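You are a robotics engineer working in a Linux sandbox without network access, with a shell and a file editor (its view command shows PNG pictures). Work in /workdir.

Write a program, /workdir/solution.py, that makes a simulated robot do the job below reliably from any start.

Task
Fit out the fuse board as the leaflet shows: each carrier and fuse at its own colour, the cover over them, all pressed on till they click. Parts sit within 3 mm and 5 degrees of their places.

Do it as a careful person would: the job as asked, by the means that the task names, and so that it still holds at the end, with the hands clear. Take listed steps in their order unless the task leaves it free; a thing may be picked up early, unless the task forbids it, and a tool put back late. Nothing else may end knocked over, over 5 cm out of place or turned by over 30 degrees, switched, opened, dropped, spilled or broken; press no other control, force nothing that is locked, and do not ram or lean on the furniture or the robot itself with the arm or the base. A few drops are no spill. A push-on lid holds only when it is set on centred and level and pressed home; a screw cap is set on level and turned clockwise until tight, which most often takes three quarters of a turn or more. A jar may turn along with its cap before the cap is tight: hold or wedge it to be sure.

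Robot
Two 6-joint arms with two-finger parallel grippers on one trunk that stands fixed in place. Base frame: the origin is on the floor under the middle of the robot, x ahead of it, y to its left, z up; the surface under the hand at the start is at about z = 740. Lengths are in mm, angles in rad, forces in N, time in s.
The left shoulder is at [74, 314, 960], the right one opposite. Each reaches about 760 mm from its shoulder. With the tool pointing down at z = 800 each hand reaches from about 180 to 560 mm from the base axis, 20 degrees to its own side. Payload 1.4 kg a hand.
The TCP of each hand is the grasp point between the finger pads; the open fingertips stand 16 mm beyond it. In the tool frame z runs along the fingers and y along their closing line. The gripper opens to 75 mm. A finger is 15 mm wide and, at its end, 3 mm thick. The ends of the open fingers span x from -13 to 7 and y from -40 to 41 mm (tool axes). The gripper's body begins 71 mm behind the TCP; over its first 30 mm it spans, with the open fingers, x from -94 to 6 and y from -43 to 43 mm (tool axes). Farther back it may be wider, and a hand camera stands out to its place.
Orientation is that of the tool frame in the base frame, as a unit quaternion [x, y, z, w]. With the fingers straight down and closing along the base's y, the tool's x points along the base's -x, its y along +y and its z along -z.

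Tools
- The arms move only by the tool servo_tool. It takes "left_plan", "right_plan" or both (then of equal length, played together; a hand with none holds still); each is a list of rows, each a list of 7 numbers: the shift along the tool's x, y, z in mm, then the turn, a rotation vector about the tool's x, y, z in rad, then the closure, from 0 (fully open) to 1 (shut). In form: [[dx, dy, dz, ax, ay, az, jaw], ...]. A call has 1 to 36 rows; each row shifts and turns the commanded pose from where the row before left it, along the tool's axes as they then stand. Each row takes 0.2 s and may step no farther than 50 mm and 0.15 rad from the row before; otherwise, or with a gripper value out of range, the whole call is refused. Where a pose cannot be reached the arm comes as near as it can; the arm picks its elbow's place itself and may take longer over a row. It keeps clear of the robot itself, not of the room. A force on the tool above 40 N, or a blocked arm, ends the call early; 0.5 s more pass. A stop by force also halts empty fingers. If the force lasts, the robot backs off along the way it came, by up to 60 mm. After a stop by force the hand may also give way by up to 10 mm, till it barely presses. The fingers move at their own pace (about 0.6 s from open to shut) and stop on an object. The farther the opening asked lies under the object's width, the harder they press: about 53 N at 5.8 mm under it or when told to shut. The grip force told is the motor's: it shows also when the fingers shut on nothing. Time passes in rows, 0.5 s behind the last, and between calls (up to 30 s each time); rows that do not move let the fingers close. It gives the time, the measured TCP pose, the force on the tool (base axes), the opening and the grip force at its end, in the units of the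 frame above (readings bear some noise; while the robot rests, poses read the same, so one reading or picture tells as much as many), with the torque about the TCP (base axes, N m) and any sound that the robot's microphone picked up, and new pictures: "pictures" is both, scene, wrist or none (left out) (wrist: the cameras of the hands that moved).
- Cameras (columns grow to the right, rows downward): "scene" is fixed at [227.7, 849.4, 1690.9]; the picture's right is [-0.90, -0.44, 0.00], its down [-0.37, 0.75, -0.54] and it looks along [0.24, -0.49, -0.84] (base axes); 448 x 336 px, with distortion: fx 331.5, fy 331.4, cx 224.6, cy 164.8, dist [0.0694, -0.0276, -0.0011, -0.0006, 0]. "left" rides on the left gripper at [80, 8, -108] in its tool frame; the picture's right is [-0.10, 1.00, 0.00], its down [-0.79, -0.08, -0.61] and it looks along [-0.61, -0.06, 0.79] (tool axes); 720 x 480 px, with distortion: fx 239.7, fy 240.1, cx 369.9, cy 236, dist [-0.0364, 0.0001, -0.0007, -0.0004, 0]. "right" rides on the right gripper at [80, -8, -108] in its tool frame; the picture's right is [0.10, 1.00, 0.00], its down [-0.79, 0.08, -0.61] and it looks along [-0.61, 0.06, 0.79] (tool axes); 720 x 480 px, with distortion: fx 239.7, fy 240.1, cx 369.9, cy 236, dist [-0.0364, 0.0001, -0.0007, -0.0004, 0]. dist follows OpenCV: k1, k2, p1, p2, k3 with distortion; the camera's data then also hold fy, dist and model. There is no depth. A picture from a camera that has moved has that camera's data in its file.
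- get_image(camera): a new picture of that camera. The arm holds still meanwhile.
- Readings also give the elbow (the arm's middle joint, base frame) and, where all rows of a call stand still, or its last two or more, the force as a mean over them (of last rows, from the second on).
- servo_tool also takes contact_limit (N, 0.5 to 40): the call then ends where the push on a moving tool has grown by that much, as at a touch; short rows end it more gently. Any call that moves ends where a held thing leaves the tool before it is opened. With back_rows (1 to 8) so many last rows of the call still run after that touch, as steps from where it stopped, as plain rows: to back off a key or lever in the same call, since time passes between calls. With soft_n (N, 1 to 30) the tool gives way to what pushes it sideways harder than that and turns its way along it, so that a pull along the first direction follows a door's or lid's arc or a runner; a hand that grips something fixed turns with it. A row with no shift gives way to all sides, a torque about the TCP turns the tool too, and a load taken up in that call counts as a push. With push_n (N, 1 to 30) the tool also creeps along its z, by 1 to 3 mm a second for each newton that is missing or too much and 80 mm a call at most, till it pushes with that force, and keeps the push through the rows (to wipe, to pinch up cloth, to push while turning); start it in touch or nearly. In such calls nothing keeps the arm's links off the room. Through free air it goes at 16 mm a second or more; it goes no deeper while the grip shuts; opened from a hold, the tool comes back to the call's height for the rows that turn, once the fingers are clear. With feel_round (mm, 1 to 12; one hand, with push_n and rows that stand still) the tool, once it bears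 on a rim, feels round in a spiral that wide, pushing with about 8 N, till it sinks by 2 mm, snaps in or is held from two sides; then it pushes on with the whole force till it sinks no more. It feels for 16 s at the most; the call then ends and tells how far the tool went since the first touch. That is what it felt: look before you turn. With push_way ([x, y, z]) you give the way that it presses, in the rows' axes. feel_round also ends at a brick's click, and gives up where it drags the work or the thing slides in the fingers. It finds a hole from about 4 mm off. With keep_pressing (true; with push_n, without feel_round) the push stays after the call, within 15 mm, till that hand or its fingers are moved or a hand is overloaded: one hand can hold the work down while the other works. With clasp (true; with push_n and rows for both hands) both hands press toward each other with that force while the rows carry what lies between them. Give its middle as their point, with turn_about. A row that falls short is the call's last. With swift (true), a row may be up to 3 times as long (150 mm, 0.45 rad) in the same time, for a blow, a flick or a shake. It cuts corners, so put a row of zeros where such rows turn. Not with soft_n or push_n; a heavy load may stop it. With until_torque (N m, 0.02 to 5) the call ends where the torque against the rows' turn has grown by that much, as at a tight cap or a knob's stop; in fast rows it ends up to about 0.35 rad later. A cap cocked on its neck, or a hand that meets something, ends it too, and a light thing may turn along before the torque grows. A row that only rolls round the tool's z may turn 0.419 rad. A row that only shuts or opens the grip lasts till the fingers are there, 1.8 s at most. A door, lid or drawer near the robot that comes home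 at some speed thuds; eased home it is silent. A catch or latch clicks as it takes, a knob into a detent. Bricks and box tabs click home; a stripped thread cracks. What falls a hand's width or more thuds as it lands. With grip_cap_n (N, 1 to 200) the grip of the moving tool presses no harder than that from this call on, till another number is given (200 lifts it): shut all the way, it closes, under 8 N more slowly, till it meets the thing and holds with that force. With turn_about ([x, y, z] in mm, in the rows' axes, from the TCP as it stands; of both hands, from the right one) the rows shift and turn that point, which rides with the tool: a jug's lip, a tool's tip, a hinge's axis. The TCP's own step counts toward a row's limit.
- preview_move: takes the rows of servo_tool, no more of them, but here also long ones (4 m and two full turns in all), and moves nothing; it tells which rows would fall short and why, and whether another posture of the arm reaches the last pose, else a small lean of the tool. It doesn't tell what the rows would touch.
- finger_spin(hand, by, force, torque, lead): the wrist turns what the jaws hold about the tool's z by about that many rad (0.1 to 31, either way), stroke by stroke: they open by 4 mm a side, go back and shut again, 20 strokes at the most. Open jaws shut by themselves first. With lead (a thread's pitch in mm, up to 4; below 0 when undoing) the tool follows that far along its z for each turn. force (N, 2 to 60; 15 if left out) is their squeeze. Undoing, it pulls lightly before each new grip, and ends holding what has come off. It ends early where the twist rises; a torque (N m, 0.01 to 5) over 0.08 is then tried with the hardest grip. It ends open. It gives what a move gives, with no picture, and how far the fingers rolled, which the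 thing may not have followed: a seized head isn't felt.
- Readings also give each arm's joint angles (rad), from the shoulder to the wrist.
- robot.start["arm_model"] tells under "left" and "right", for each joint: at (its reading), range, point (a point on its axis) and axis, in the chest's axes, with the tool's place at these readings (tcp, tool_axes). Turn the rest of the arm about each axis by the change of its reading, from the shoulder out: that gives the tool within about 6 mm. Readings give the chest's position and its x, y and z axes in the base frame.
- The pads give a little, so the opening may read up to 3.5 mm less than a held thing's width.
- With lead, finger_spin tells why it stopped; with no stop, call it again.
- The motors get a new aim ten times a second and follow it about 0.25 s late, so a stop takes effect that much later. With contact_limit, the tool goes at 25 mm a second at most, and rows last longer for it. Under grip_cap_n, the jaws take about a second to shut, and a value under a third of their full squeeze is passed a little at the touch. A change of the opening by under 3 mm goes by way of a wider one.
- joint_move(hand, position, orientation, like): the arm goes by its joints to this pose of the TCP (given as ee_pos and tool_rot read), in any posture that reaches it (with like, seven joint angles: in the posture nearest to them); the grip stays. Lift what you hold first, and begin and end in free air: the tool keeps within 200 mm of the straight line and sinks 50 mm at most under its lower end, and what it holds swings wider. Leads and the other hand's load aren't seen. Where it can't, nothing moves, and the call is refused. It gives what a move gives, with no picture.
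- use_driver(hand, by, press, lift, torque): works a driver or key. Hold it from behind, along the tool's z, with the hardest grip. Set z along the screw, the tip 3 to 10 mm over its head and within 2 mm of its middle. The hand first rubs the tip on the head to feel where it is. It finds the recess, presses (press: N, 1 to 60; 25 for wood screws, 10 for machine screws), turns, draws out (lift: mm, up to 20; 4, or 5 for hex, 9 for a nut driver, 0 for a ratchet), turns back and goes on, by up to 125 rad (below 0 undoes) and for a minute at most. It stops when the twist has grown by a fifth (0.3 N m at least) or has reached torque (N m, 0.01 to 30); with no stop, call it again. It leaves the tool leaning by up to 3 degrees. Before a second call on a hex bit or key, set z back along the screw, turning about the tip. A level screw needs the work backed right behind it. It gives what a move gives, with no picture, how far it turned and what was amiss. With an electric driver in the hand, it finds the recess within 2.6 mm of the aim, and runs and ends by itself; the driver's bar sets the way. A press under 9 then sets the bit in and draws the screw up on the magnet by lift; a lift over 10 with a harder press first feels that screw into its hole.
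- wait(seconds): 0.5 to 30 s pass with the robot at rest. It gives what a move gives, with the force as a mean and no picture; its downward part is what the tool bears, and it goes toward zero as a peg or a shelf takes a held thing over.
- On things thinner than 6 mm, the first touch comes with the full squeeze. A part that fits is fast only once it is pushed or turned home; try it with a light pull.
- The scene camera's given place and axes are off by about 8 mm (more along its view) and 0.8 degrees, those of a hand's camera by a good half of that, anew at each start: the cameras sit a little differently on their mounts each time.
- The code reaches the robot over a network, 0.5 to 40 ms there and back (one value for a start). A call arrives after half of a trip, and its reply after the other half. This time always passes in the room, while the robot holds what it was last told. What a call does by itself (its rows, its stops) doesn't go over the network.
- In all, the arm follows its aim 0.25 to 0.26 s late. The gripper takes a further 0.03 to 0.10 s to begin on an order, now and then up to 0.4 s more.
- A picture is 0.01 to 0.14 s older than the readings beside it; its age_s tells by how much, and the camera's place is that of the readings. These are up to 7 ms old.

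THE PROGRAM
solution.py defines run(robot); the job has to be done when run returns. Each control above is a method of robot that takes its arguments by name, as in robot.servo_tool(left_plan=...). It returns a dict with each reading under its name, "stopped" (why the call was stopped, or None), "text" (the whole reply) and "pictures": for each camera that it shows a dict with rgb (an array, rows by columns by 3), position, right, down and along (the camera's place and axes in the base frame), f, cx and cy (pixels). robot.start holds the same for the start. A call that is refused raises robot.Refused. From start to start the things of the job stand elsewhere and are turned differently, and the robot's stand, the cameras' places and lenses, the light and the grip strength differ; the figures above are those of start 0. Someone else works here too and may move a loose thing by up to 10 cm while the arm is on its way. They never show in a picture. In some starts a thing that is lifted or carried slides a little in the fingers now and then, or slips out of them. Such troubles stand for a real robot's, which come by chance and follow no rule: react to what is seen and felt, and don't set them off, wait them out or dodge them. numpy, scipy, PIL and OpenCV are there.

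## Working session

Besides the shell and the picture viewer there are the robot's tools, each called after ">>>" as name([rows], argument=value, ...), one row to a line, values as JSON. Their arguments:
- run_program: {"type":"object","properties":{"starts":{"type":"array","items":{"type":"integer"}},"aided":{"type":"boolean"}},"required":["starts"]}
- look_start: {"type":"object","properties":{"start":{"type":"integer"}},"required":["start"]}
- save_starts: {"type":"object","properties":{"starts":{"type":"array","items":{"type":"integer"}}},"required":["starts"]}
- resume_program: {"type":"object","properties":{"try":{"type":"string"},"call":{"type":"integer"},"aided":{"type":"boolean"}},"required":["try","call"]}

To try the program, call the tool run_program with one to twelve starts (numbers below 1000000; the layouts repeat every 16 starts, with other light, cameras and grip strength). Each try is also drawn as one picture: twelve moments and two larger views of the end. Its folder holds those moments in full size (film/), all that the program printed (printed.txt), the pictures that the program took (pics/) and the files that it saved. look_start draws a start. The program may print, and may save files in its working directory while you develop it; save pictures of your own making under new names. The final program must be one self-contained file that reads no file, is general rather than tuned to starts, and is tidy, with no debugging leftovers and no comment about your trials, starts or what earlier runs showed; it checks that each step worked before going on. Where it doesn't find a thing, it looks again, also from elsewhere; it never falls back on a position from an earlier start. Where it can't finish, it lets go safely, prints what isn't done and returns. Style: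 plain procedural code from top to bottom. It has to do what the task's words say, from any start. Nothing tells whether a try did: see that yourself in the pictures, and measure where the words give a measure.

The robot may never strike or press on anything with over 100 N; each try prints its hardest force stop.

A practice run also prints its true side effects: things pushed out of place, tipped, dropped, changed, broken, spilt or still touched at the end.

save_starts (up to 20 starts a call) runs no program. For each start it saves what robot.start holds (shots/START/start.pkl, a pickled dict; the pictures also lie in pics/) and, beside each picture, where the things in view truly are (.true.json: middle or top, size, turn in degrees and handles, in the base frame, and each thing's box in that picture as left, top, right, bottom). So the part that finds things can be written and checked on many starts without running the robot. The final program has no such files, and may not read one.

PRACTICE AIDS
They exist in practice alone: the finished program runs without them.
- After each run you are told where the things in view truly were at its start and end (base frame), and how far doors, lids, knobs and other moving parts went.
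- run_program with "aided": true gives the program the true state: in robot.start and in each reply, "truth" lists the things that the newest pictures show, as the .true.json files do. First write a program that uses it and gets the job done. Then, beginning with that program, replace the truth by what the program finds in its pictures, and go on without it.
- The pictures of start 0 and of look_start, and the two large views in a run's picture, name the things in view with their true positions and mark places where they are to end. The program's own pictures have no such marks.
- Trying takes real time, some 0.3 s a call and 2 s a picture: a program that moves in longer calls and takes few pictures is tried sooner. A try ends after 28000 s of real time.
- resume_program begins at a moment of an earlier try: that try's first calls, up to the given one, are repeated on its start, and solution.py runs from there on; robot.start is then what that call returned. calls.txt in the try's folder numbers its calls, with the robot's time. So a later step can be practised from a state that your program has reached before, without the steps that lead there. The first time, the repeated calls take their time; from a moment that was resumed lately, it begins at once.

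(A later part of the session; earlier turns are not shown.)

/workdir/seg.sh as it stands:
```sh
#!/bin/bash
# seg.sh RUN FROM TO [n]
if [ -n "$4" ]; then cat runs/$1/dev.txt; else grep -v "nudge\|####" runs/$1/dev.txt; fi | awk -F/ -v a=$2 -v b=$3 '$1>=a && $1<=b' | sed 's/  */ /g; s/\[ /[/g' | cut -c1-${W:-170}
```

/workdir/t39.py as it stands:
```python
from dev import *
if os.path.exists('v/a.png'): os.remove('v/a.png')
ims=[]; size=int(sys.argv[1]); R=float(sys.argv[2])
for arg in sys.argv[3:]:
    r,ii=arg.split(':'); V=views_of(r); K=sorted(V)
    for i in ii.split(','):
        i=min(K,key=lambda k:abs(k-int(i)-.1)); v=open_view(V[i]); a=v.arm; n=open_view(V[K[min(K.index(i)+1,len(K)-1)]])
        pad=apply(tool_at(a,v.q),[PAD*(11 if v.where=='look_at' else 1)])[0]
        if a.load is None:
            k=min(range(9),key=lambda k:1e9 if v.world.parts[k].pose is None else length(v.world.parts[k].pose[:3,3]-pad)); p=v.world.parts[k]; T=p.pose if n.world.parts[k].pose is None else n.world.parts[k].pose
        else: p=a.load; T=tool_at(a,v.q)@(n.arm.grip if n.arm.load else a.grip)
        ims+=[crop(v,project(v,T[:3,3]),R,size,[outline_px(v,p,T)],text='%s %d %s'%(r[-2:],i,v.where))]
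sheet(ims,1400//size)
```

```bash
cd /workdir; R=$(ls -t runs | head -1); echo $R; W=220 ./seg.sh $R 0 999 | grep -v "^145.*track\|^149.*track"; python3 t39.py 280 90 $R:5,6,7,8,9,10,11,12,13,14
```

```text
048_start131
141/2 == yellow carrier [776.5 556.5 13. ] tilt 90 score [0.67] left lean 77 width 0 x -20 cost 6.4 DRAG [-0.48, 1.2, 1.52, 0.6, 15.36] Q [0.26, 1.59, 0.6, -0.18, -0.09, 1.51]
145/4 cross [14. 1.9 -8. ] [0.82, 0.76]
145/4 cross [12.7 2. -7.7] [0.83, 0.61]
145/4 cross [13. 1.9 -7.9] [0.83, 0.66]
145/4 REPLAN
145/4 == yellow carrier [789.6 558.4 13. ] tilt 90 score [0.67] left lean 76 width 0 x -31 cost 8.0 DRAG [-0.8, 1.2, 1.52, 0.54, 15.49] Q [0.25, 1.61, 0.54, -0.15, -0.09, 1.51]
151/8 track 0.71 [-0.8 -5.4 -3.3 0. -0.9 -0. ]
151/8 track 0.67 [-1.5 1. 5. 0. -0.1 -0. ]
151/8 cross [1.4 0.2 -7.6] [0.71, 0.67]
151/8 track 0.85 [0.1 -0.8 -0.7 -0. 0.8 -0. ]
151/8 track 0.53 [-1.2 -0.1 2.1 0. 0.7 -0. ]
151/8 cross [1. 0.2 -8.1] [0.85, 0.53]
151/8 track 0.81 [0.4 -0.3 -0.5 0. -0.3 0. ]
151/8 track 0.57 [-1.2 -0.1 2. 0. 0.2 -0. ]
151/8 cross [1.1 0. -8.1] [0.81, 0.57]
155/10 track 0.88 [1.7 2.3 -0.4 0. -0.8 -0. ]
158/11 down [3.7 -2.2 -4.9] [([768.0, 565.0, 753.0], 141.0, 90)]
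161/12 [([768.0, 565.0, 753.0], -56.0, 90)]
161/12 end real 148 cpu 23
```

View /workdir/v/a.png

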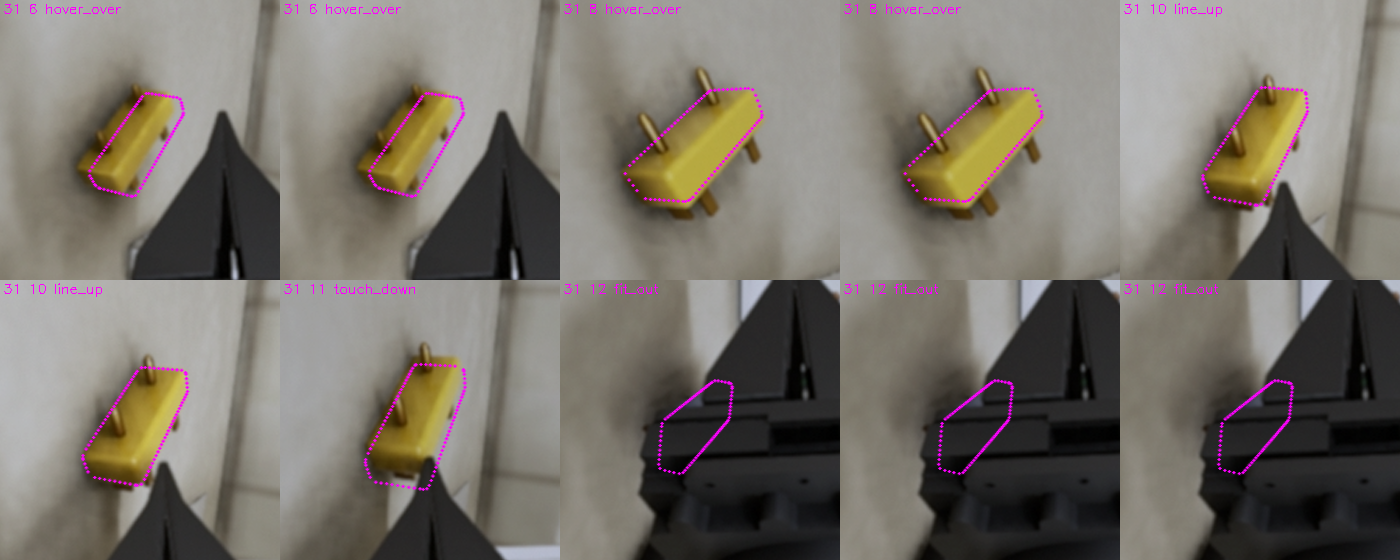

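```bash
cd /workdir && ls && wc -l p/*.py && cat build.py && ls runs | tail -20
```

```text
V.pkl
V2.pkl
boards.pkl
boards2.pkl
brief.py
build.py
cal
dev.py
dev.txt
e1.py
e10.py
e11.py
e12.py
e13.py
e14.py
e15.py
e2.py
e3.py
e4.py
e5.py
e6.py
e7.py
e8.py
e9.py
ed.py
fing.pkl
lay.py
layouts.pkl
lm.py
mont.py
p
pics
runs
seg.sh
shots
show.sh
sight.pkl
solution.py
src
start0
t1.py
t10.py
t11.py
t12.py
t13.py
t14.py
t15.py
t2.py
t20.py
t21.py
t22.py
t23.py
t24.py
t25.py
t26.py
t27.py
t28.py
t29.py
t3.py
t30.py
t31.py
t32.py
t33.py
t34.py
t35.py
t36.py
t37.py
t38.py
t39.py
t4.py
t40.py
t41.py
t42.py
t43.py
t44.py
t45.py
t46.py
t47.py
t48.py
t49.py
t5.py
t50.py
t51.py
t52.py
t53.py
t54.py
t55.py
t56.py
t57.py
t58.py
t59.py
t6.py
t60.py
t61.py
t62.py
t63.py
t64.py
t65.py
t66.py
t67.py
t68.py
t69.py
t7.py
t70.py
t71.py
t72.py
t73.py
t74.py
t8.py
t9.py
v
worlds.pkl
   26 p/01_head.py
   87 p/02_geom.py
   94 p/03_kin.py
  122 p/04_move.py
  171 p/05_cam.py
  117 p/06_board.py
  190 p/07_parts.py
  174 p/08_scene.py
  180 p/09_plan.py
  152 p/10_look.py
  360 p/11_act.py
  103 p/12_run.py
 1776 total
import sys,glob,re,base64,zlib
o=dict(a.split('=') for a in sys.argv[1:] if '=' in a)
s=''.join(open(f).read() for f in sorted(glob.glob('/workdir/p/*.py')))
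if 'final' in sys.argv:
    s=''.join(l.replace('#F ','') for l in s.splitlines(True) if not l.rstrip().endswith('#D'))
    s=re.sub(r'\n+(# -{20})',r'\n\n\n\1',s)
else:
    s+=open('/workdir/src/debug.py').read()+'\nMAX_PARTS=%s; MAX_TROUBLE=%s; RESUME=None; ONLY=%r; MAX_CALLS=%s\n'%(o.get('parts',99),o.get('trouble',6),o.get('only'),o.get('calls',900))
    if 'ck' in o: s+='RESUME=%r; RESUME_CALL=%s\n'%(base64.b64encode(zlib.compress(open(o['ck'],'rb').read())),re.findall(r'ck(\d+)',o['ck'])[0])
    if 'at' in o:
        import pickle
        r,c=o['at'].split(':'); v=[v for v in pickle.load(open('/workdir/runs/%s/views.pkl'%r,'rb')) if v.call==int(c)][0]
        s+='RESUME=%r; RESUME_CALL=%s\n'%(base64.b64encode(zlib.compress(pickle.dumps(v.world))),c)
    if 'exp' in o: s+=open(o['exp']).read()
open('/workdir/solution.py','w').write(s); compile(s,'solution.py','exec'); print(len(s.splitlines()),'lines')
042_start115
042_start117
042_start121
042_start122
042_start123
042_start125
042_start127
043_start132
043_start134
044_start8
044_start9
045_start121
045_start122
045_start123
045_start125
045_start131
045_start134
046_start131
047_start131
048_start131
```

```bash
cd /workdir && cat p/01*.py p/02*.py p/03*.py p/04*.py
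```

```text
"""Fit out the fuse board: four carriers, then four fuses, then the cover.

Lengths are in mm and angles in rad. Poses are 4 x 4 matrices in a frame that is the robot's base
frame raised to the table top. The readings of the arms are a few degrees off, so both arms are
first calibrated on the board; every grasp and every insertion is then guided by the hand cameras.
"""
import itertools
from types import SimpleNamespace

import cv2
import numpy as np
from scipy.linalg import block_diag
from scipy.optimize import least_squares
from scipy.spatial import ConvexHull
from scipy.spatial.transform import Rotation

X, Y, Z = np.eye(3)
CORNERS = np.array(list(itertools.product((-1.0, 1.0), repeat=3)))
TABLE_HEIGHT = 740.0
COLOURS = ("green", "yellow", "red", "blue")


class Trouble(Exception):
    """A step did not work out."""


# ---------------------------------------------------------------- poses

def pose(shift=(0, 0, 0), turn=(0, 0, 0)):
    """Pose from a shift and a rotation vector; both may be stacked."""
    shift, turn = np.broadcast_arrays(np.asarray(shift, float), np.asarray(turn, float))
    T = np.zeros(shift.shape[:-1] + (4, 4))
    T[..., :3, :3] = Rotation.from_rotvec(turn.reshape(-1, 3).copy()).as_matrix().reshape(T[..., :3, :3].shape)
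    T[..., :3, 3] = shift
    T[..., 3, 3] = 1
    return T


def as_vector(T):
    """Shift and rotation vector of a pose."""
    turn = Rotation.from_matrix(T[..., :3, :3].reshape(-1, 3, 3)).as_rotvec()
    return np.concatenate([T[..., :3, 3], turn.reshape(T.shape[:-2] + (3,))], -1)


def inverse(T):
    U = T.copy()
    U[..., :3, :3] = np.swapaxes(T[..., :3, :3], -1, -2)
    U[..., :3, 3:] = -U[..., :3, :3] @ T[..., :3, 3:]
    return U


def apply(T, points):
    """Rows of points carried by a pose, or by each of a stack of poses."""
    return np.asarray(points, float) @ np.swapaxes(T[..., :3, :3], -1, -2) + T[..., None, :3, 3]


def between(A, B, share):
    """The poses at the given shares of the straight way from A to B."""
    step = np.multiply.outer(share, as_vector(inverse(A) @ B))
    return A @ pose(step[..., :3], step[..., 3:])


def raised(T, height):
    return pose(np.multiply.outer(height, Z)) @ T


def backed(T, way, shut=False):
    """A tool pose drawn back as steeply upward as it can go, which for open fingers is in the plane of their pads."""
    return T @ pose(unit(T[..., 2, :3] * [1, shut, 1]) * way)


def levelled(T, height):
    return pose([*T[:2, 3], height], Z * np.arctan2(T[1, 0], T[0, 0]))


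def length(vectors):
    return np.linalg.norm(vectors, axis=-1)


def unit(vectors):
    return vectors / np.maximum(length(vectors), 1e-9)[..., None]


def grid(xs, ys, height, spacing):
    x, y = np.meshgrid(np.arange(*xs, spacing), np.arange(*ys, spacing))
    return np.stack([x, y, np.full(x.shape, height)], -1).astype(float)


def box(T, low, high):
    """A box, given by two corners in the frame T, as (pose of its middle, half sizes)."""
    return T @ pose(np.add(low, high) / 2), np.subtract(high, low) / 2


def distance(points, boxes):
    """Distance of points from the nearest box; negative inside."""
    nearest = np.full(points.shape[:-1], 1e3)
    for T, half in boxes:
        beyond = abs((points - T[:3, 3]) @ T[:3, :3]) - half
        nearest = np.minimum(nearest, length(np.maximum(beyond, 0)) + np.minimum(beyond.max(-1), 0))
    return nearest


def behind(points, eye, boxes):
    """Which points the boxes hide from the eye."""
    hidden = np.zeros(len(points), bool)
    for T, half in boxes:
        start = apply(inverse(T), points)
        way = apply(inverse(T), [eye]) - start + 1e-9
        near, far = np.sort([(-half - start) / way, (half - start) / way], axis=0)
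        hidden |= (far.min(1) > np.maximum(near.max(1), 0)) & (near.max(1) < 1)
    return hidden


# ---------------------------------------------------------------- arm model

SHOULDER = np.array([60.0, 300.0, 0.0])          # of the left arm, from the chest
LINKS = np.array([(0, 0, 0), (20, 0, 0), (0, 0, 264), (-60, 0, 245), (0, 0, 73.9), (0, 0, 0), (44, 0, 166.4)])
AXES = np.array([Z, Y, Y, Y, X, Z])
LOWEST = np.array([-1.5, -0.9, 0.27, -1.5, -1.5, -2.02])
HIGHEST = np.array([1.5, 2.02, 2.9, 1.5, 1.5, 2.02])
STRETCHED = 0.77                                   # with the elbow straighter than this, fine steps go astray
DROOP = np.array([0, 2, 1.5, 10, 0, 0]) * 1e-5     # unread give of the joints, rad per mm of lever


def forward(q):
    """Tool pose relative to the shoulder."""
    T = np.eye(4)
    for i in range(6):
        T = T @ pose(LINKS[i], np.multiply.outer(q[..., i], AXES[i]))
    return T @ pose(LINKS[6])


def backward(T):
    """Elbow-up joints for tool poses relative to the shoulder; NaN beyond the arm's length."""
    wrist = T[..., :3, 3] - T[..., :3, :3] @ LINKS[6]
    swing = np.arctan2(wrist[..., 1], wrist[..., 0])
    outward = np.cos(swing) * T[..., 0, 2] + np.sin(swing) * T[..., 1, 2]
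    across = np.cos(swing)[..., None] * T[..., 1, :3] - np.sin(swing)[..., None] * T[..., 0, :3]
    pitch = np.arctan2(outward, T[..., 2, 2]) % (2 * np.pi)
    out = length(wrist[..., :2]) - LINKS[1, 0] - LINKS[4, 2] * np.sin(pitch)
    up = wrist[..., 2] - LINKS[4, 2] * np.cos(pitch)
    upper, fore = length(LINKS[2:4])
    with np.errstate(invalid="ignore"):
        bend = np.arccos((out ** 2 + up ** 2 - upper ** 2 - fore ** 2) / (2 * upper * fore))
    shoulder = np.arctan2(out, up) - np.arctan2(fore * np.sin(bend), upper + fore * np.cos(bend))
    elbow = bend - np.arctan2(LINKS[3, 0], LINKS[3, 2])
    return np.stack([swing, shoulder, elbow, pitch - shoulder - elbow, -np.arcsin(np.clip(across[..., 2], -1, 1)),
                     np.arctan2(across[..., 0], across[..., 1])], -1)


def levers(q):
    """How far out the weight lies that each joint bears."""
    out = np.sin(np.cumsum(q[..., 1:4], -1) - [0, 0.24, 0]) * [528, 252, 110]
    return out @ np.tril(np.ones((3, 3))) @ np.eye(6)[1:4]


def tool_at(arm, q):
    """Where the tool truly is at these joint readings."""
    return arm.base @ forward(q + arm.zero + DROOP * levers(q))


def joints_for(arm, T):
    """The joint readings at which the tool truly is at T."""
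    q = backward(inverse(arm.base) @ T) - arm.zero
    return q - DROOP * levers(q)


def slack(q):
    """How far the joints are from their nearest stop; negative where out of reach."""
    return np.nan_to_num(np.minimum(q - LOWEST, HIGHEST - q).min(-1), nan=-1.0)


def jacobian(arm, q, point):
    """Shift of a point that rides with the tool, and turn of the tool, for each joint."""
    T, columns = arm.base, []
    for link, axis, angle in zip(LINKS, AXES, q + arm.zero):
        T = T @ pose(link, axis * angle)
        columns.append(np.r_[np.cross(T[:3, :3] @ axis, point - T[:3, 3]), T[:3, :3] @ axis])
    return np.array(columns).T


def read_pose(arm):
    turn = Rotation.from_quat(arm.reply[arm.name + "_tool_rot"]).as_rotvec()
    return pose(arm.reply[arm.name + "_ee_pos"] - arm.shoulder, turn)


def take_readings(arm, reply):
    """Store a reply; the coarse joint readings are refined with the finer TCP reading."""
    arm.reply, arm.gap = reply, reply[arm.name + "_finger_gap"]
    arm.clicks += any(sound in str(reply.get("heard")) for sound in ("snap", "click"))
    j = reply[arm.name + "_joint angles"]
    q = np.array([j[0], j[1], j[3], j[4], j[5] - np.pi / 2, j[6]]) * [-arm.side, 1, 1, 1, -arm.side, -arm.side]
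    places = forward(q + np.vstack([np.zeros(6), np.eye(6) * 1e-4]))[:, :3, 3]
    rates = (places[1:] - places[0]) / 1e-4
    arm.q = q + rates @ np.linalg.solve(rates.T @ rates + 1e3 * np.eye(3), read_pose(arm)[:3, 3] - places[0])


def new_arm(robot, name, side):
    arm = SimpleNamespace(robot=robot, name=name, side=side, zero=np.zeros(6), mount=None, jaw=0.0, clicks=0,
                          balance=np.ones(3, np.float32), load=None, adrift=False, parked=False)
    arm.shoulder = np.round(robot.start["chest position"]) + SHOULDER * [1, side, 1]
    arm.base = pose(arm.shoulder - TABLE_HEIGHT * Z)
    take_readings(arm, robot.start)
    arm.command, arm.aim, arm.stickiness = read_pose(arm), arm.q, np.zeros((2, 6))
    return arm



# ---------------------------------------------------------------- driving the soft joints

FRICTION = np.array([9, 4, 4, 12, 14, 14]) * 1e-3         # lead of the command at which an unloaded joint slips
FRICTION_RISE = np.array([0, 4.1, 4, 9, 0, 0]) * 1e-5     # and what each mm of lever adds to it
SAG = np.array([0, -5, -3, 0, 0, 0]) * 1e-3               # lead that makes up for uncompensated weight
STIFFNESS = np.array([80, 80, 80, 10, 10, 10]) * 1e3      # N mm / rad
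WEIGHT = {"carrier": 0.4, "fuse": 0.15, "cover": 2.0}     # N


def lifting(arm, q, point):
    """The lead of the command that lifts a point of the tool with one newton."""
    return jacobian(arm, q, apply(tool_at(arm, q), [point])[0])[2] / STIFFNESS


def regain_command(arm):
    """After the robot has changed the commanded pose by itself, set that to the pose which it reads."""
    position, orientation, like = (list(arm.reply[arm.name + key]) for key in ("_ee_pos", "_tool_rot", "_joint angles"))
    try:
        reply = arm.robot.joint_move(hand=arm.name, position=position, orientation=orientation, like=like)
        arm.command, arm.aim, arm.adrift = read_pose(arm), arm.q, False
        take_readings(arm, reply)
    except arm.robot.Refused:
        arm.adrift = True
    if arm.adrift: dbg('ADRIFT')  #D


def play(arm, commands, gap=None, picture=False, press=0.0):
    """Lead the command through these joint values, a row each, bearing the load. False if the robot stopped early."""
    if gap is not None:
        arm.jaw = float(np.clip(1 - gap / 75, 0, 1))
    rows, arm.aim = [], commands[-1]
    lift, point = (WEIGHT[arm.load.kind], arm.grip[:3, 3]) if arm.load else (-press, PAD)
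    for T in forward(np.array(commands) + SAG + lift * lifting(arm, arm.aim, point)):
        parts = 2
        while parts > 1:
            step = as_vector(inverse(arm.command) @ T)
            parts = np.ceil(max(length(step[:3]) / 49, length(step[3:]) / 0.147, 1))
            row = np.r_[np.round(step[:3] / parts, 1), np.round(step[3:] / parts, 3), arm.jaw]
            arm.command = arm.command @ pose(row[:3], row[3:6])
            rows.append(row.tolist())
    while rows:
        plan, rows = rows[:36], rows[36:]
        reply = arm.robot.servo_tool(**{arm.name + "_plan": plan}, pictures="wrist" if picture and not rows else "none")
        take_readings(arm, reply)
        arm.adrift |= bool(reply["stopped"]) or "out of reach" in reply["text"]
        if "out of reach" in reply["text"]: note('short',arm)  #D
        if reply["stopped"]:
            arm.command, arm.aim, rows = read_pose(arm), arm.q, []
    if arm.adrift and not picture:
        regain_command(arm)
    return not reply["stopped"]


def lead(arm, q, step):
    """How far the command has to be ahead of each joint for it to move this way."""
    return np.sign(step) * (FRICTION + FRICTION_RISE * abs(levers(q)) + np.where(step > 0, *arm.stickiness))


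def follow(arm, path, **options):
    """Move along joint values, with the command ahead by just the friction."""
    steps = np.diff(np.vstack([arm.q, path]), axis=0)
    leads = lead(arm, path, steps) * np.clip(abs(steps) * len(path) / 0.004, 0, 1)
    ahead = path + leads
    return play(arm, [arm.q + 0.8 * leads[0], *ahead, ahead[-1], path[-1] + 0.5 * leads[-1]], **options)


def glide(arm, T, pace=8.0, **options):
    """Move the tool straight to T at so many mm a row."""
    now = tool_at(arm, arm.q)
    step = as_vector(inverse(now) @ T)
    count = int(max(length(step[:3]), length(step[3:]) * 200) / pace) + 2
    path = joints_for(arm, between(now, T, np.arange(1, count + 1) / count))
    if slack(path[-1]) < -0.02:
        raise Trouble("a pose is out of reach")
    return follow(arm, path[slack(path) >= -0.02], **options)


def nudge(arm, step, **options):
    """A short pulse beyond the friction: steps finer than those of a joint that sticks and slips."""
    before = arm.q
    pulse = before + lead(arm, before, step) + 1.2 * step
    play(arm, [pulse, pulse, before + step], **options)
    dbg('      nudge',step*1000,(arm.q-before)*1000,lead(arm,before,step)*1000)  #D
    missing = np.clip((step - (arm.q - before)) * np.sign(step), -0.003, 0.003)
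    arm.stickiness = np.clip(arm.stickiness + 0.5 * missing * [step > 0, step < 0], -0.008, 0.008)


def settle(arm, T, point, tolerance, span=30, height=None, rounds=6):
    """Nudge until a point of the tool is within tolerance of where it is at T, with little twist.

    height is the weight of a miss in height; left out, the tool may stay somewhat too high but hardly too low.
    """
    for _ in range(rounds):
        now = tool_at(arm, arm.q)
        place = apply(now, [point])[0]
        miss, rates = np.r_[apply(T, [point])[0] - place, as_vector(T @ inverse(now))[3:]], jacobian(arm, arm.q, place)
        weights = np.diag([1, 1, height or (0.28 if miss[2] > 0 else 0.14), span / 2, span / 2, span])
        weights[:2, 2] = -rates[:2, 1] / rates[2, 1]
        miss, rates = weights @ miss, weights @ rates
        if length(miss) < tolerance or arm.q[2] < STRETCHED:
            return True
        choices = []
        for used in itertools.product((0, 1), repeat=6):
            step = np.linalg.lstsq(rates * used, miss, rcond=None)[0] * used
            scatter = (np.array([1.5, 2.5, 2.5, 1.2, 1.2, 1.5]) / 1000 + 0.15 * abs(step)) * used
            choices.append((np.square(miss - rates @ step).sum() + np.square(rates * scatter).sum(), step))
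        nudge(arm, min(choices[1:], key=lambda choice: choice[0])[1])
    if rounds > 4 and length(miss) > 2 * tolerance:
        dbg('   REGAIN',miss)  #D
        regain_command(arm)
        arm.stickiness /= 2
    return False


def push(arm, point, force):
    """Press down at a point of the tool for a moment, by asking each joint for its share of the torque."""
    step = -force * lifting(arm, arm.q, point)
    shares = (0.2, 0.4, 0.6, 0.8, 1, 1, 1, 1, 1, 0.7, 0.4, 0.1)
    play(arm, arm.q + np.outer(shares, step) + lead(arm, arm.q, step) * [0, 1, 0, 0, 0, 0])
    if force>10: note('push %d'%force,arm)  #D
```

```bash
cd /workdir && cat p/09*.py p/10*.py
```

```text
# ---------------------------------------------------------------- planning

# Balls (x, y, z, radius) round the hand's camera, its bracket, the motor, the wrist and the finger rails.
HAND = np.array([(86, 0, -116, 23), (55, 0, -117, 12), (25, 0, -117, 12), (-44, 0, -105, 40), (-44, 0, -160, 55),
                 (-92, 0, -54, 4), *((x, y, -76, 16) for x in (-6, -32, -57, -83) for y in (-33, -11, 11, 33))], float)
PAD = np.array([0.0, 0.0, 10.0])        # the point between the fingers at which parts are held
HALF_TURNS = pose(turn=[(0, 0, 0), (0, 0, np.pi)])
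LIFT = 50.0
RELAY_COST = 2.0


def finger_balls(gap):
    """Points all over the fingers."""
    z = np.array([16, 11, 6, 0, -8, -18, -30, -41, -52, -63])
    backs = np.interp(-z, (-16, 0, 52), (-5.3, -21, -95))
    thicknesses = np.interp(-z, -FINGER_OUTLINE[5:, 2], FINGER_OUTLINE[5:, 1] + 1.5)
    return np.array([(x, side * (gap / 2 + y), height, 0) for height, back, thickness in zip(z, backs, thicknesses)
                     for x in np.linspace(back, 5.5, 3 - int(back / 25)) for y in (0, thickness) for side in (-1, 1)])


def part_balls(part, T):
    """Points all over the underside of a part."""
    low = min(middle[2, 3] - half[2] for middle, half in part_boxes(part, np.eye(4)))
    points = [(x * part.half[0], y * part.half[1], low) for x in np.linspace(-1, 1, 9) for y in (-1, 0, 1)]
    return np.c_[apply(T, np.multiply(points, [1.8 if part.kind == "fuse" else 1, 1, 1])), np.zeros(len(points))]


def room(poses, balls, boxes):
    """How near the balls come to the table or to a box at each pose."""
    middles = apply(poses, balls[:, :3])
    return (np.minimum(distance(middles, boxes), middles[..., 2]) - balls[:, 3]).min(-1)


def opening_for(width):
    return min(width + 18, 75)


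def holds_for(part):
    """The ways to hold a part: tool poses in its frame, its widths between the pads, and how awkward they are."""
    if part.kind == "cover":
        ways = [(heading, (0, 0, 44), 28, 0) for heading in np.arange(12) * np.pi / 12]
    elif part.kind == "fuse":
        ground = -7 if part.pose[2, 3] < 10 else -3
        ways = [(0, (0, 0, ground), 13.5, 0), (0, (-4, 0, ground), 13.5, 0.1), (np.pi / 2, (0, 0, ground), 51, 1)]
    else:
        ways = [(0, (x, 0, 3.3), 26, (x / 15) ** 2) for x in (0, -10, 10, -24, 24)] + [(np.pi / 2, (0, 0, 2.5), 68, 0.8)]
    holds = []
    for heading, place, width, cost in ways:
        for lean in np.radians(range(-180, 180, 6) if width == 68 else range(-66, 67, 6)):
            on_tiptoe = (6 * np.cos(lean) + 5.4 * abs(np.sin(lean))) * (part.kind == "fuse")
            holds.append((pose(place + Z * on_tiptoe, Z * heading) @ pose(turn=Y * (np.pi - lean)) @ pose(-PAD), width, cost))
    return [np.array(column) for column in zip(*holds)]


def strain(arm, poses, boxes, widths=None):
    """How near each tool pose is to the arm's limits or to a collision; infinite where it cannot be taken."""
    q = joints_for(arm, poses)
    ease = np.minimum(slack(q), slack(joints_for(arm, backed(poses, LIFT))) + 0.02)
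    stretch = np.interp(q[..., 2] - STRETCHED, (-0.5, 0, 0.08, 0.25), (8, 3, 0.5, 0))
    free, chosen = np.zeros(ease.shape), (ease > 0) & (abs(poses[..., 2, 1]) < 0.75) & (poses[..., 2, 2] < 0)
    free[chosen] = room(poses[chosen], HAND, boxes)
    for width in () if widths is None else np.unique(widths):
        chosen = (free > 0) & (widths == width)
        free[chosen] *= room(poses[chosen], finger_balls(opening_for(width)), boxes) > -1
    return np.where(free > 0, stretch + 0.08 / (abs(ease) + 0.04) + 5 / (abs(free) + 3) + 1 + poses[..., 2, 2], np.inf)


def blindness(arm, poses):
    """The cost of tool poses at which the camera sees the fingertips from low down."""
    return np.interp(poses[..., 2, :3] @ unit(arm.mount[:3, 3] - PAD), (-0.15, 0, 0.6), (3, 1, 0))


def pick_variants(part):
    """Turns of the part that leave it as it is or that the closing fingers undo, with their costs."""
    turns = [(0, 0, 0), (0.2, 0, 0), (-0.2, 0, 0)]
    if part.kind == "carrier" and (part.pose[2, 3] < 25 or part.pose[2, 2] < 0.98):
        turns = list(itertools.product((0, -0.2, 0.2, -0.4, 0.4), [0], (0, -0.25, 0.25, -0.5, 0.5)))
    elif part.kind != "fuse":
        turns = turns[:1]
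    return (pose(turn=turns)[:, None] @ HALF_TURNS).reshape(-1, 4, 4), np.repeat(8 * length(np.array(turns)), 2)


def seat_variants(part):
    """The equally good poses of a seated part in the board's frame, with their costs."""
    rolls = np.radians(np.arange(-40, 41, 8)) if part.kind == "fuse" else np.zeros(1)
    return (part.seat @ pose(turn=np.outer(rolls, X))[:, None] @ HALF_TURNS).reshape(-1, 4, 4), np.repeat(1.5 * abs(rolls), 2)


def free_spots(world, part, rests):
    """Poses of a part on bare table, in pairs that look alike, with costs for being near the edge or other things."""
    places = pose(grid((230, 600), (-160, 620), 0, 35).reshape(-1, 1, 3), np.outer(np.arange(6) * np.pi / 6, Z))
    outline = apply(raised(places, 10 + part.rests[0][2]), part_balls(part, np.eye(4))[:, :3])
    margin = np.minimum(distance(outline, obstacles(world, part)), -0.6 * distance(outline, [world.table])).min(-1)
    ways = np.vstack([pose(Z * height, X * roll) @ HALF_TURNS for roll, _, height in rests])
    return (places[margin > 12, None] @ ways).reshape(-1, 4, 4), np.repeat(15 / margin[margin > 12], len(ways))


def new_step(kind, arm, hold, width, variant=np.eye(4), target=None):
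    """One handling of a part: the tool goes to grasp in the part's frame, and once shut it is at hold."""
    return SimpleNamespace(kind=kind, arm=arm, grasp=variant @ hold, hold=hold, target=target, width=width,
                           gap=0 if kind == "drag" else opening_for(width))


def plan_step(world, part):
    """The first grasp and its goal on the easiest way to the seat, by way of up to three stops on the table."""
    holds, widths, awkwardness = holds_for(part)
    variants, variant_costs = pick_variants(part)
    seats, seat_costs = seat_variants(part)
    first, last = part.pose @ variants[:, None] @ holds, world.board @ seats[:, None] @ holds
    picks = np.array([strain(arm, first, obstacles(world), widths) + 3 * blindness(arm, first) + variant_costs[:, None]
                      + awkwardness for arm in world.arms])
    ends = np.array([1.5 * strain(arm, last, obstacles(world, part), widths) + 6 * blindness(arm, last) + seat_costs[:, None]
                     + awkwardness + np.interp(length((last - arm.base)[..., :2, 3]), (520, 720), (0, 8))
                     for arm in world.arms])
    # The fingers can take a fuse in between its clips only from the sides and fairly upright.
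    picks[:, 2:, widths == 68] = ends[..., (widths == 51) | (widths == 13.5) & (abs(holds[:, 2, 0] + 0.23) > 0.45)] = np.inf
    totals = picks.min(1, keepdims=True) + ends
    if totals.min() > RELAY_COST + 1.5 or part.tumbled:
        rests = part.rests[:1] + [(-np.pi / 2, 0, 13), (np.pi / 2, 0, 13)] * bool(part.kind == "carrier" and part.pose[2, 2] < 0.8)
        spots, spot_costs = free_spots(world, part, rests)
        bulks = fixtures(world) + [(other.pose, other.half + 14) for other in world.parts
                                   if other is not part and other.pose is not None]
        stops = np.array([strain(arm, spots[:, None] @ holds, bulks) for arm in world.arms])
        again, onward = stops + 3 * blindness(world.arms[0], spots[:, None] @ holds) + awkwardness, ends
        for _ in range(3):
            rest = (again + onward.min(1, keepdims=True)).min((0, 2)).reshape(-1, 2).min(1).repeat(2)
            onward = np.concatenate([ends, stops + (rest + spot_costs + RELAY_COST)[:, None]], 1)
        totals = picks.min(1, keepdims=True) + onward
        totals[:, :len(seats) * part.tumbled] = np.inf
    if totals.min() == np.inf:
        return plan_pinch(world, part)
    side, goal, hold = np.unravel_index(totals.argmin(), totals.shape)
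    kind, target = ("seat", seats[goal]) if goal < len(seats) else ("relay", spots[goal - len(seats)])
    new_step.info=totals.min(),''  #D
    return new_step(kind, world.arms[side], holds[hold], widths[hold], variants[picks[side, :, hold].argmin()], target)


def pointing(arm, places, leans, rolls):
    """Tool poses at places, with the fingers leant away from the shoulder and rolled."""
    outward = places - arm.base[:3, 3]
    return (pose(places, np.multiply.outer(np.arctan2(outward[..., 1], outward[..., 0]), Z))
            @ pose(turn=np.outer(np.pi - leans, Y)) @ pose(turn=np.outer(rolls, Z)))


def plan_pinch(world, part):
    """A pinch of any slant across a part that offers no square grasp, by which to bring it to a better place."""
    arm = min(world.arms, key=lambda arm: length(part.pose[:3, 3] - arm.base[:3, 3]))
    ends = {"carrier": (0, -18, 18, -23, 23, -28, 28), "fuse": (0, -19, 19), "cover": (0,)}[part.kind]
    choices = np.array(list(itertools.product(ends, (0, 3, 6, 9), np.arange(-0.4, 1.4, 0.05), np.arange(-1.95, 2, 0.15))))
    places = apply(part.pose, mark(part) + np.outer(choices[:, 0], X)) + np.outer(choices[:, 1], Z)
    poses = pointing(arm, places, *choices[:, 2:].T) @ pose(-PAD)
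    holds = inverse(part.pose) @ poses
    closing = abs(holds[:, :3, 1])
    if part.kind == "carrier":
        widths, skew = 4 * np.round(closing[:, 1:] @ part.half[1:] / 2), 1 - closing[:, 1:].max(1)
    elif part.kind == "fuse":
        widths, skew = np.full(len(poses), 13.5), 1 - length(closing[:, 1:])
    else:
        widths, skew = np.full(len(poses), 28), 0
    costs = strain(arm, poses, obstacles(world), widths) + choices ** 2 @ [0.004, 0.02, 0.4, 0] + 40 * skew
    if costs.min() == np.inf:
        return plan_drag(world, arm, part)
    new_step.info=costs.min(),np.round([*choices[costs.argmin()],joints_for(arm,poses[costs.argmin()])[2],room(poses[costs.argmin()],HAND,[]),np.degrees(np.arcsin(poses[costs.argmin(),2,1]))],2).tolist()  #D
    return new_step("pinch", arm, holds[costs.argmin()], widths[costs.argmin()])


def plan_drag(world, arm, part):
    """Where to press on a part that cannot be pinched, in order to drag it."""
    choices = np.array(list(itertools.product(np.linspace(-0.8, 0.8, 11), np.arange(0, 1.4, 0.04), np.arange(-1.9, 2, 0.19))))
    tops = apply(part.pose, np.outer(choices[:, 0], part.half * X)) + Z * (length(part.pose[2, :3] * part.half) + 3)
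    poses = pointing(arm, tops, *choices[:, 1:].T) @ pose(-1.4 * PAD)
    q, free = joints_for(arm, poses), room(poses, HAND, obstacles(world))
    usable = (slack(q) > 0.02) & (free > 3) & (room(poses, finger_balls(0), obstacles(world)) > -4)
    if not usable.any():
        raise Trouble("it is out of reach")
    costs = np.where(usable, 4 * abs(choices[:, 0]) + 2 / q[:, 2] + 20 / (abs(free) + 3), np.inf)
    new_step.info=costs.min(),np.round([*choices[costs.argmin()],q[costs.argmin(),2],free[costs.argmin()]],2).tolist()  #D
    return new_step("drag", arm, inverse(part.pose) @ poses[costs.argmin()], 0)


# ---------------------------------------------------------------- getting about and looking

TUCKED = np.array([0, -0.45, 1.75, 1.3, 0, 0])      # drawn in, with the camera overlooking the table
PARKING = {"left": 0.7, "right": -0.3}
OUTLOOKS = {"left": (0.9, 0.3, -0.2, -0.7), "right": (-0.1, 0.4, 0.9)}


def tucked(swing):
    return np.r_[swing, TUCKED[1:]]


def eased_path(arm, stops):
    """Joint values, a row each, through these stops, with a gentle start and end."""
    spans = np.maximum(abs(np.diff(stops, axis=0)).max(1) / 0.11,
                       length(np.diff(tool_at(arm, stops)[:, :3, 3], axis=0)) / 35)
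    reached = np.r_[0, np.cumsum(spans + 1e-6)]
    steps = (1 - np.cos(np.linspace(0, np.pi, int(1.5 * reached[-1]) + 4)[1:])) / 2 * reached[-1]
    return np.stack([np.interp(steps, reached, joint) for joint in stops.T], 1)


def travel(world, arm, goal, gap=None, direct=False):
    """Go to these joints, drawing the arm in on the way as far as it takes to clear everything."""
    for other in world.arms:
        if other is not arm and not other.parked:
            park(world, other)
    arm.parked = False
    balls = np.vstack([HAND, finger_balls(max(arm.gap, gap or 0))] + ([part_balls(arm.load, arm.grip)] if arm.load else []))
    for share in (0, 0.05, 0.1, 0.2, 0.35, 0.6, 1):
        path = eased_path(arm, np.array([arm.q, *(q + share * (tucked(q[0]) - q) for q in (arm.q, goal)), goal]))
        free = room(tool_at(arm, path), balls, obstacles(world))
        if direct or free.min() > min(20, free[0] - 2, free[-1] - 2):
            break
    if not follow(arm, path, gap=gap):
        raise Trouble("it slipped out of the fingers" if arm.load and not holding(arm) else "the arm was stopped on its way")


def park(world, arm):
    if not arm.parked:
        arm.parked = True
        travel(world, arm, tucked(PARKING[arm.name]))
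        arm.parked = True


def look(arm):
    """A view from the hand camera, once the arm has come to rest."""
    for _ in range(5):
        before = arm.q
        play(arm, [arm.aim], picture=True)
        if abs(arm.q - before).max() < 0.0015:
            break
    return new_view(arm, arm.reply["pictures"][arm.name])


def look_at(world, arm, place, away, roll, lean=0.0):
    """A view with the fingers pointing at a place, as nearly as may be from so far away, so rolled and leant."""
    choices = np.array(list(itertools.product(away + np.arange(0, 400, 20), roll * np.array([1, 0.7, 0.4, 0]),
                                              np.arange(0, 1.25, 0.1))))
    poses = pointing(arm, place, choices[:, 2], choices[:, 1]) @ pose(np.outer(choices[:, 0], -Z))
    q = joints_for(arm, poses)
    usable = (slack(q) > 0.03) & (q[:, 2] > 0.7) & (room(poses, np.r_[HAND, finger_balls(75)[::7]], obstacles(world)) > 30)
    costs = np.where(usable, abs(choices - [away, roll, lean]) @ [0.01, 1.5, 0.7], np.inf)
    goal = q[costs.argmin()] if usable.any() else tucked(np.arctan2(*(place - arm.base[:3, 3])[1::-1]))
    travel(world, arm, goal, 75)
    return look(arm)


def look_around(world, offset=0.0):
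    """Views of the whole table from both hands."""
    views = []
    for arm in world.arms:
        for swing in OUTLOOKS[arm.name]:
            travel(world, arm, tucked(swing) + offset * np.array([0.5, 1, -0.5, 0, 0, 1]), 75)
            views.append(look(arm))
    return views


def board_sightings(views):
    """The views that show the board, each with the board's pose as its camera has it."""
    for view in views:
        fit = search_board(view)
        if fit:
            view.board, view.spread = inverse(view.camera) @ fit.pose, fit.spread
            yield view


def get_bearings(world):
    """Calibrate the cameras and the arms, and find the table and all that is on it."""
    for arm in world.arms:
        follow(arm, eased_path(arm, np.array([arm.q, tucked(arm.q[0]), tucked(PARKING[arm.name])])), gap=75)
        arm.parked = True
    views = look_around(world)
    for arm in world.arms:
        calibrate_camera(arm, [view for view in views if view.arm is arm])
    sightings = list(board_sightings(views)) or list(board_sightings(look_around(world, 0.25)))
    if not sightings:
        raise Trouble("the board is not to be seen")
    for arm in [*world.arms[::-1], None]:
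        calibrate(world, sightings)
        for view in views:
            view.camera = tool_at(view.arm, view.q) @ view.arm.mount
        world.table, world.leaflet = find_table(views), find_leaflet(world.arms, views)
        if arm:
            sightings += board_sightings([look_at(world, arm, world.board[:3, 3] + 30 * Z, *stance)
                                          for stance in ((170, 0, 0.6), (130, -1.2, 0.2), (120, 0, 0), (130, 1.2, 0.2))])
    find_things(world, views)


def find_things(world, views):
    """Find the holders and all parts that are not yet seated."""
    find_holders(world, views)
    loose = [part for part in world.parts if not part.seated]
    for part in loose:
        part.pose = None
    for part in loose:
        search_part(world, part, views)


def move_board(world, T):
    """Note where the board stands now, with all that is seated on it."""
    if length(as_vector(inverse(world.board) @ levelled(T, 0)) * [1, 1, 1, 100, 100, 100]) > 6:
        world.board = levelled(T, 0)
    for part in world.parts:
        if part.seated:
            part.pose = world.board @ part.seat


def survey(world):
    """Look over the whole table afresh, from other places than last time."""
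    world.surveys += 1
    views = look_around(world, 0.12 * (world.surveys % 3))
    fits = [search_board(view, seated_boxes(world)) for view in views]
    if any(fits):
        move_board(world, max(filter(None, fits), key=lambda fit: fit.hits).pose)
    find_things(world, views)


def seated_boxes(world):
    return [piece for part in world.parts if part.seated and part.kind != "cover" for piece in part_boxes(part, part.pose)]


def inspect(world, part):
    """Find a part's pose from two close views."""
    if part.pose is None:
        raise Trouble("it is not to be seen")
    place = apply(part.pose, [mark(part)])[0]
    arm = min(world.arms, key=lambda arm: length(place - arm.base[:3, 3]) + 100 * arm.parked)
    rolls = sorted((-0.8, 0.8), key=lambda roll: abs(roll - arm.q[5]))
    search_part(world, part, [look_at(world, arm, place, 100, roll) for roll in rolls])
    if part.pose is None:
        raise Trouble("it is no longer where it was")
```

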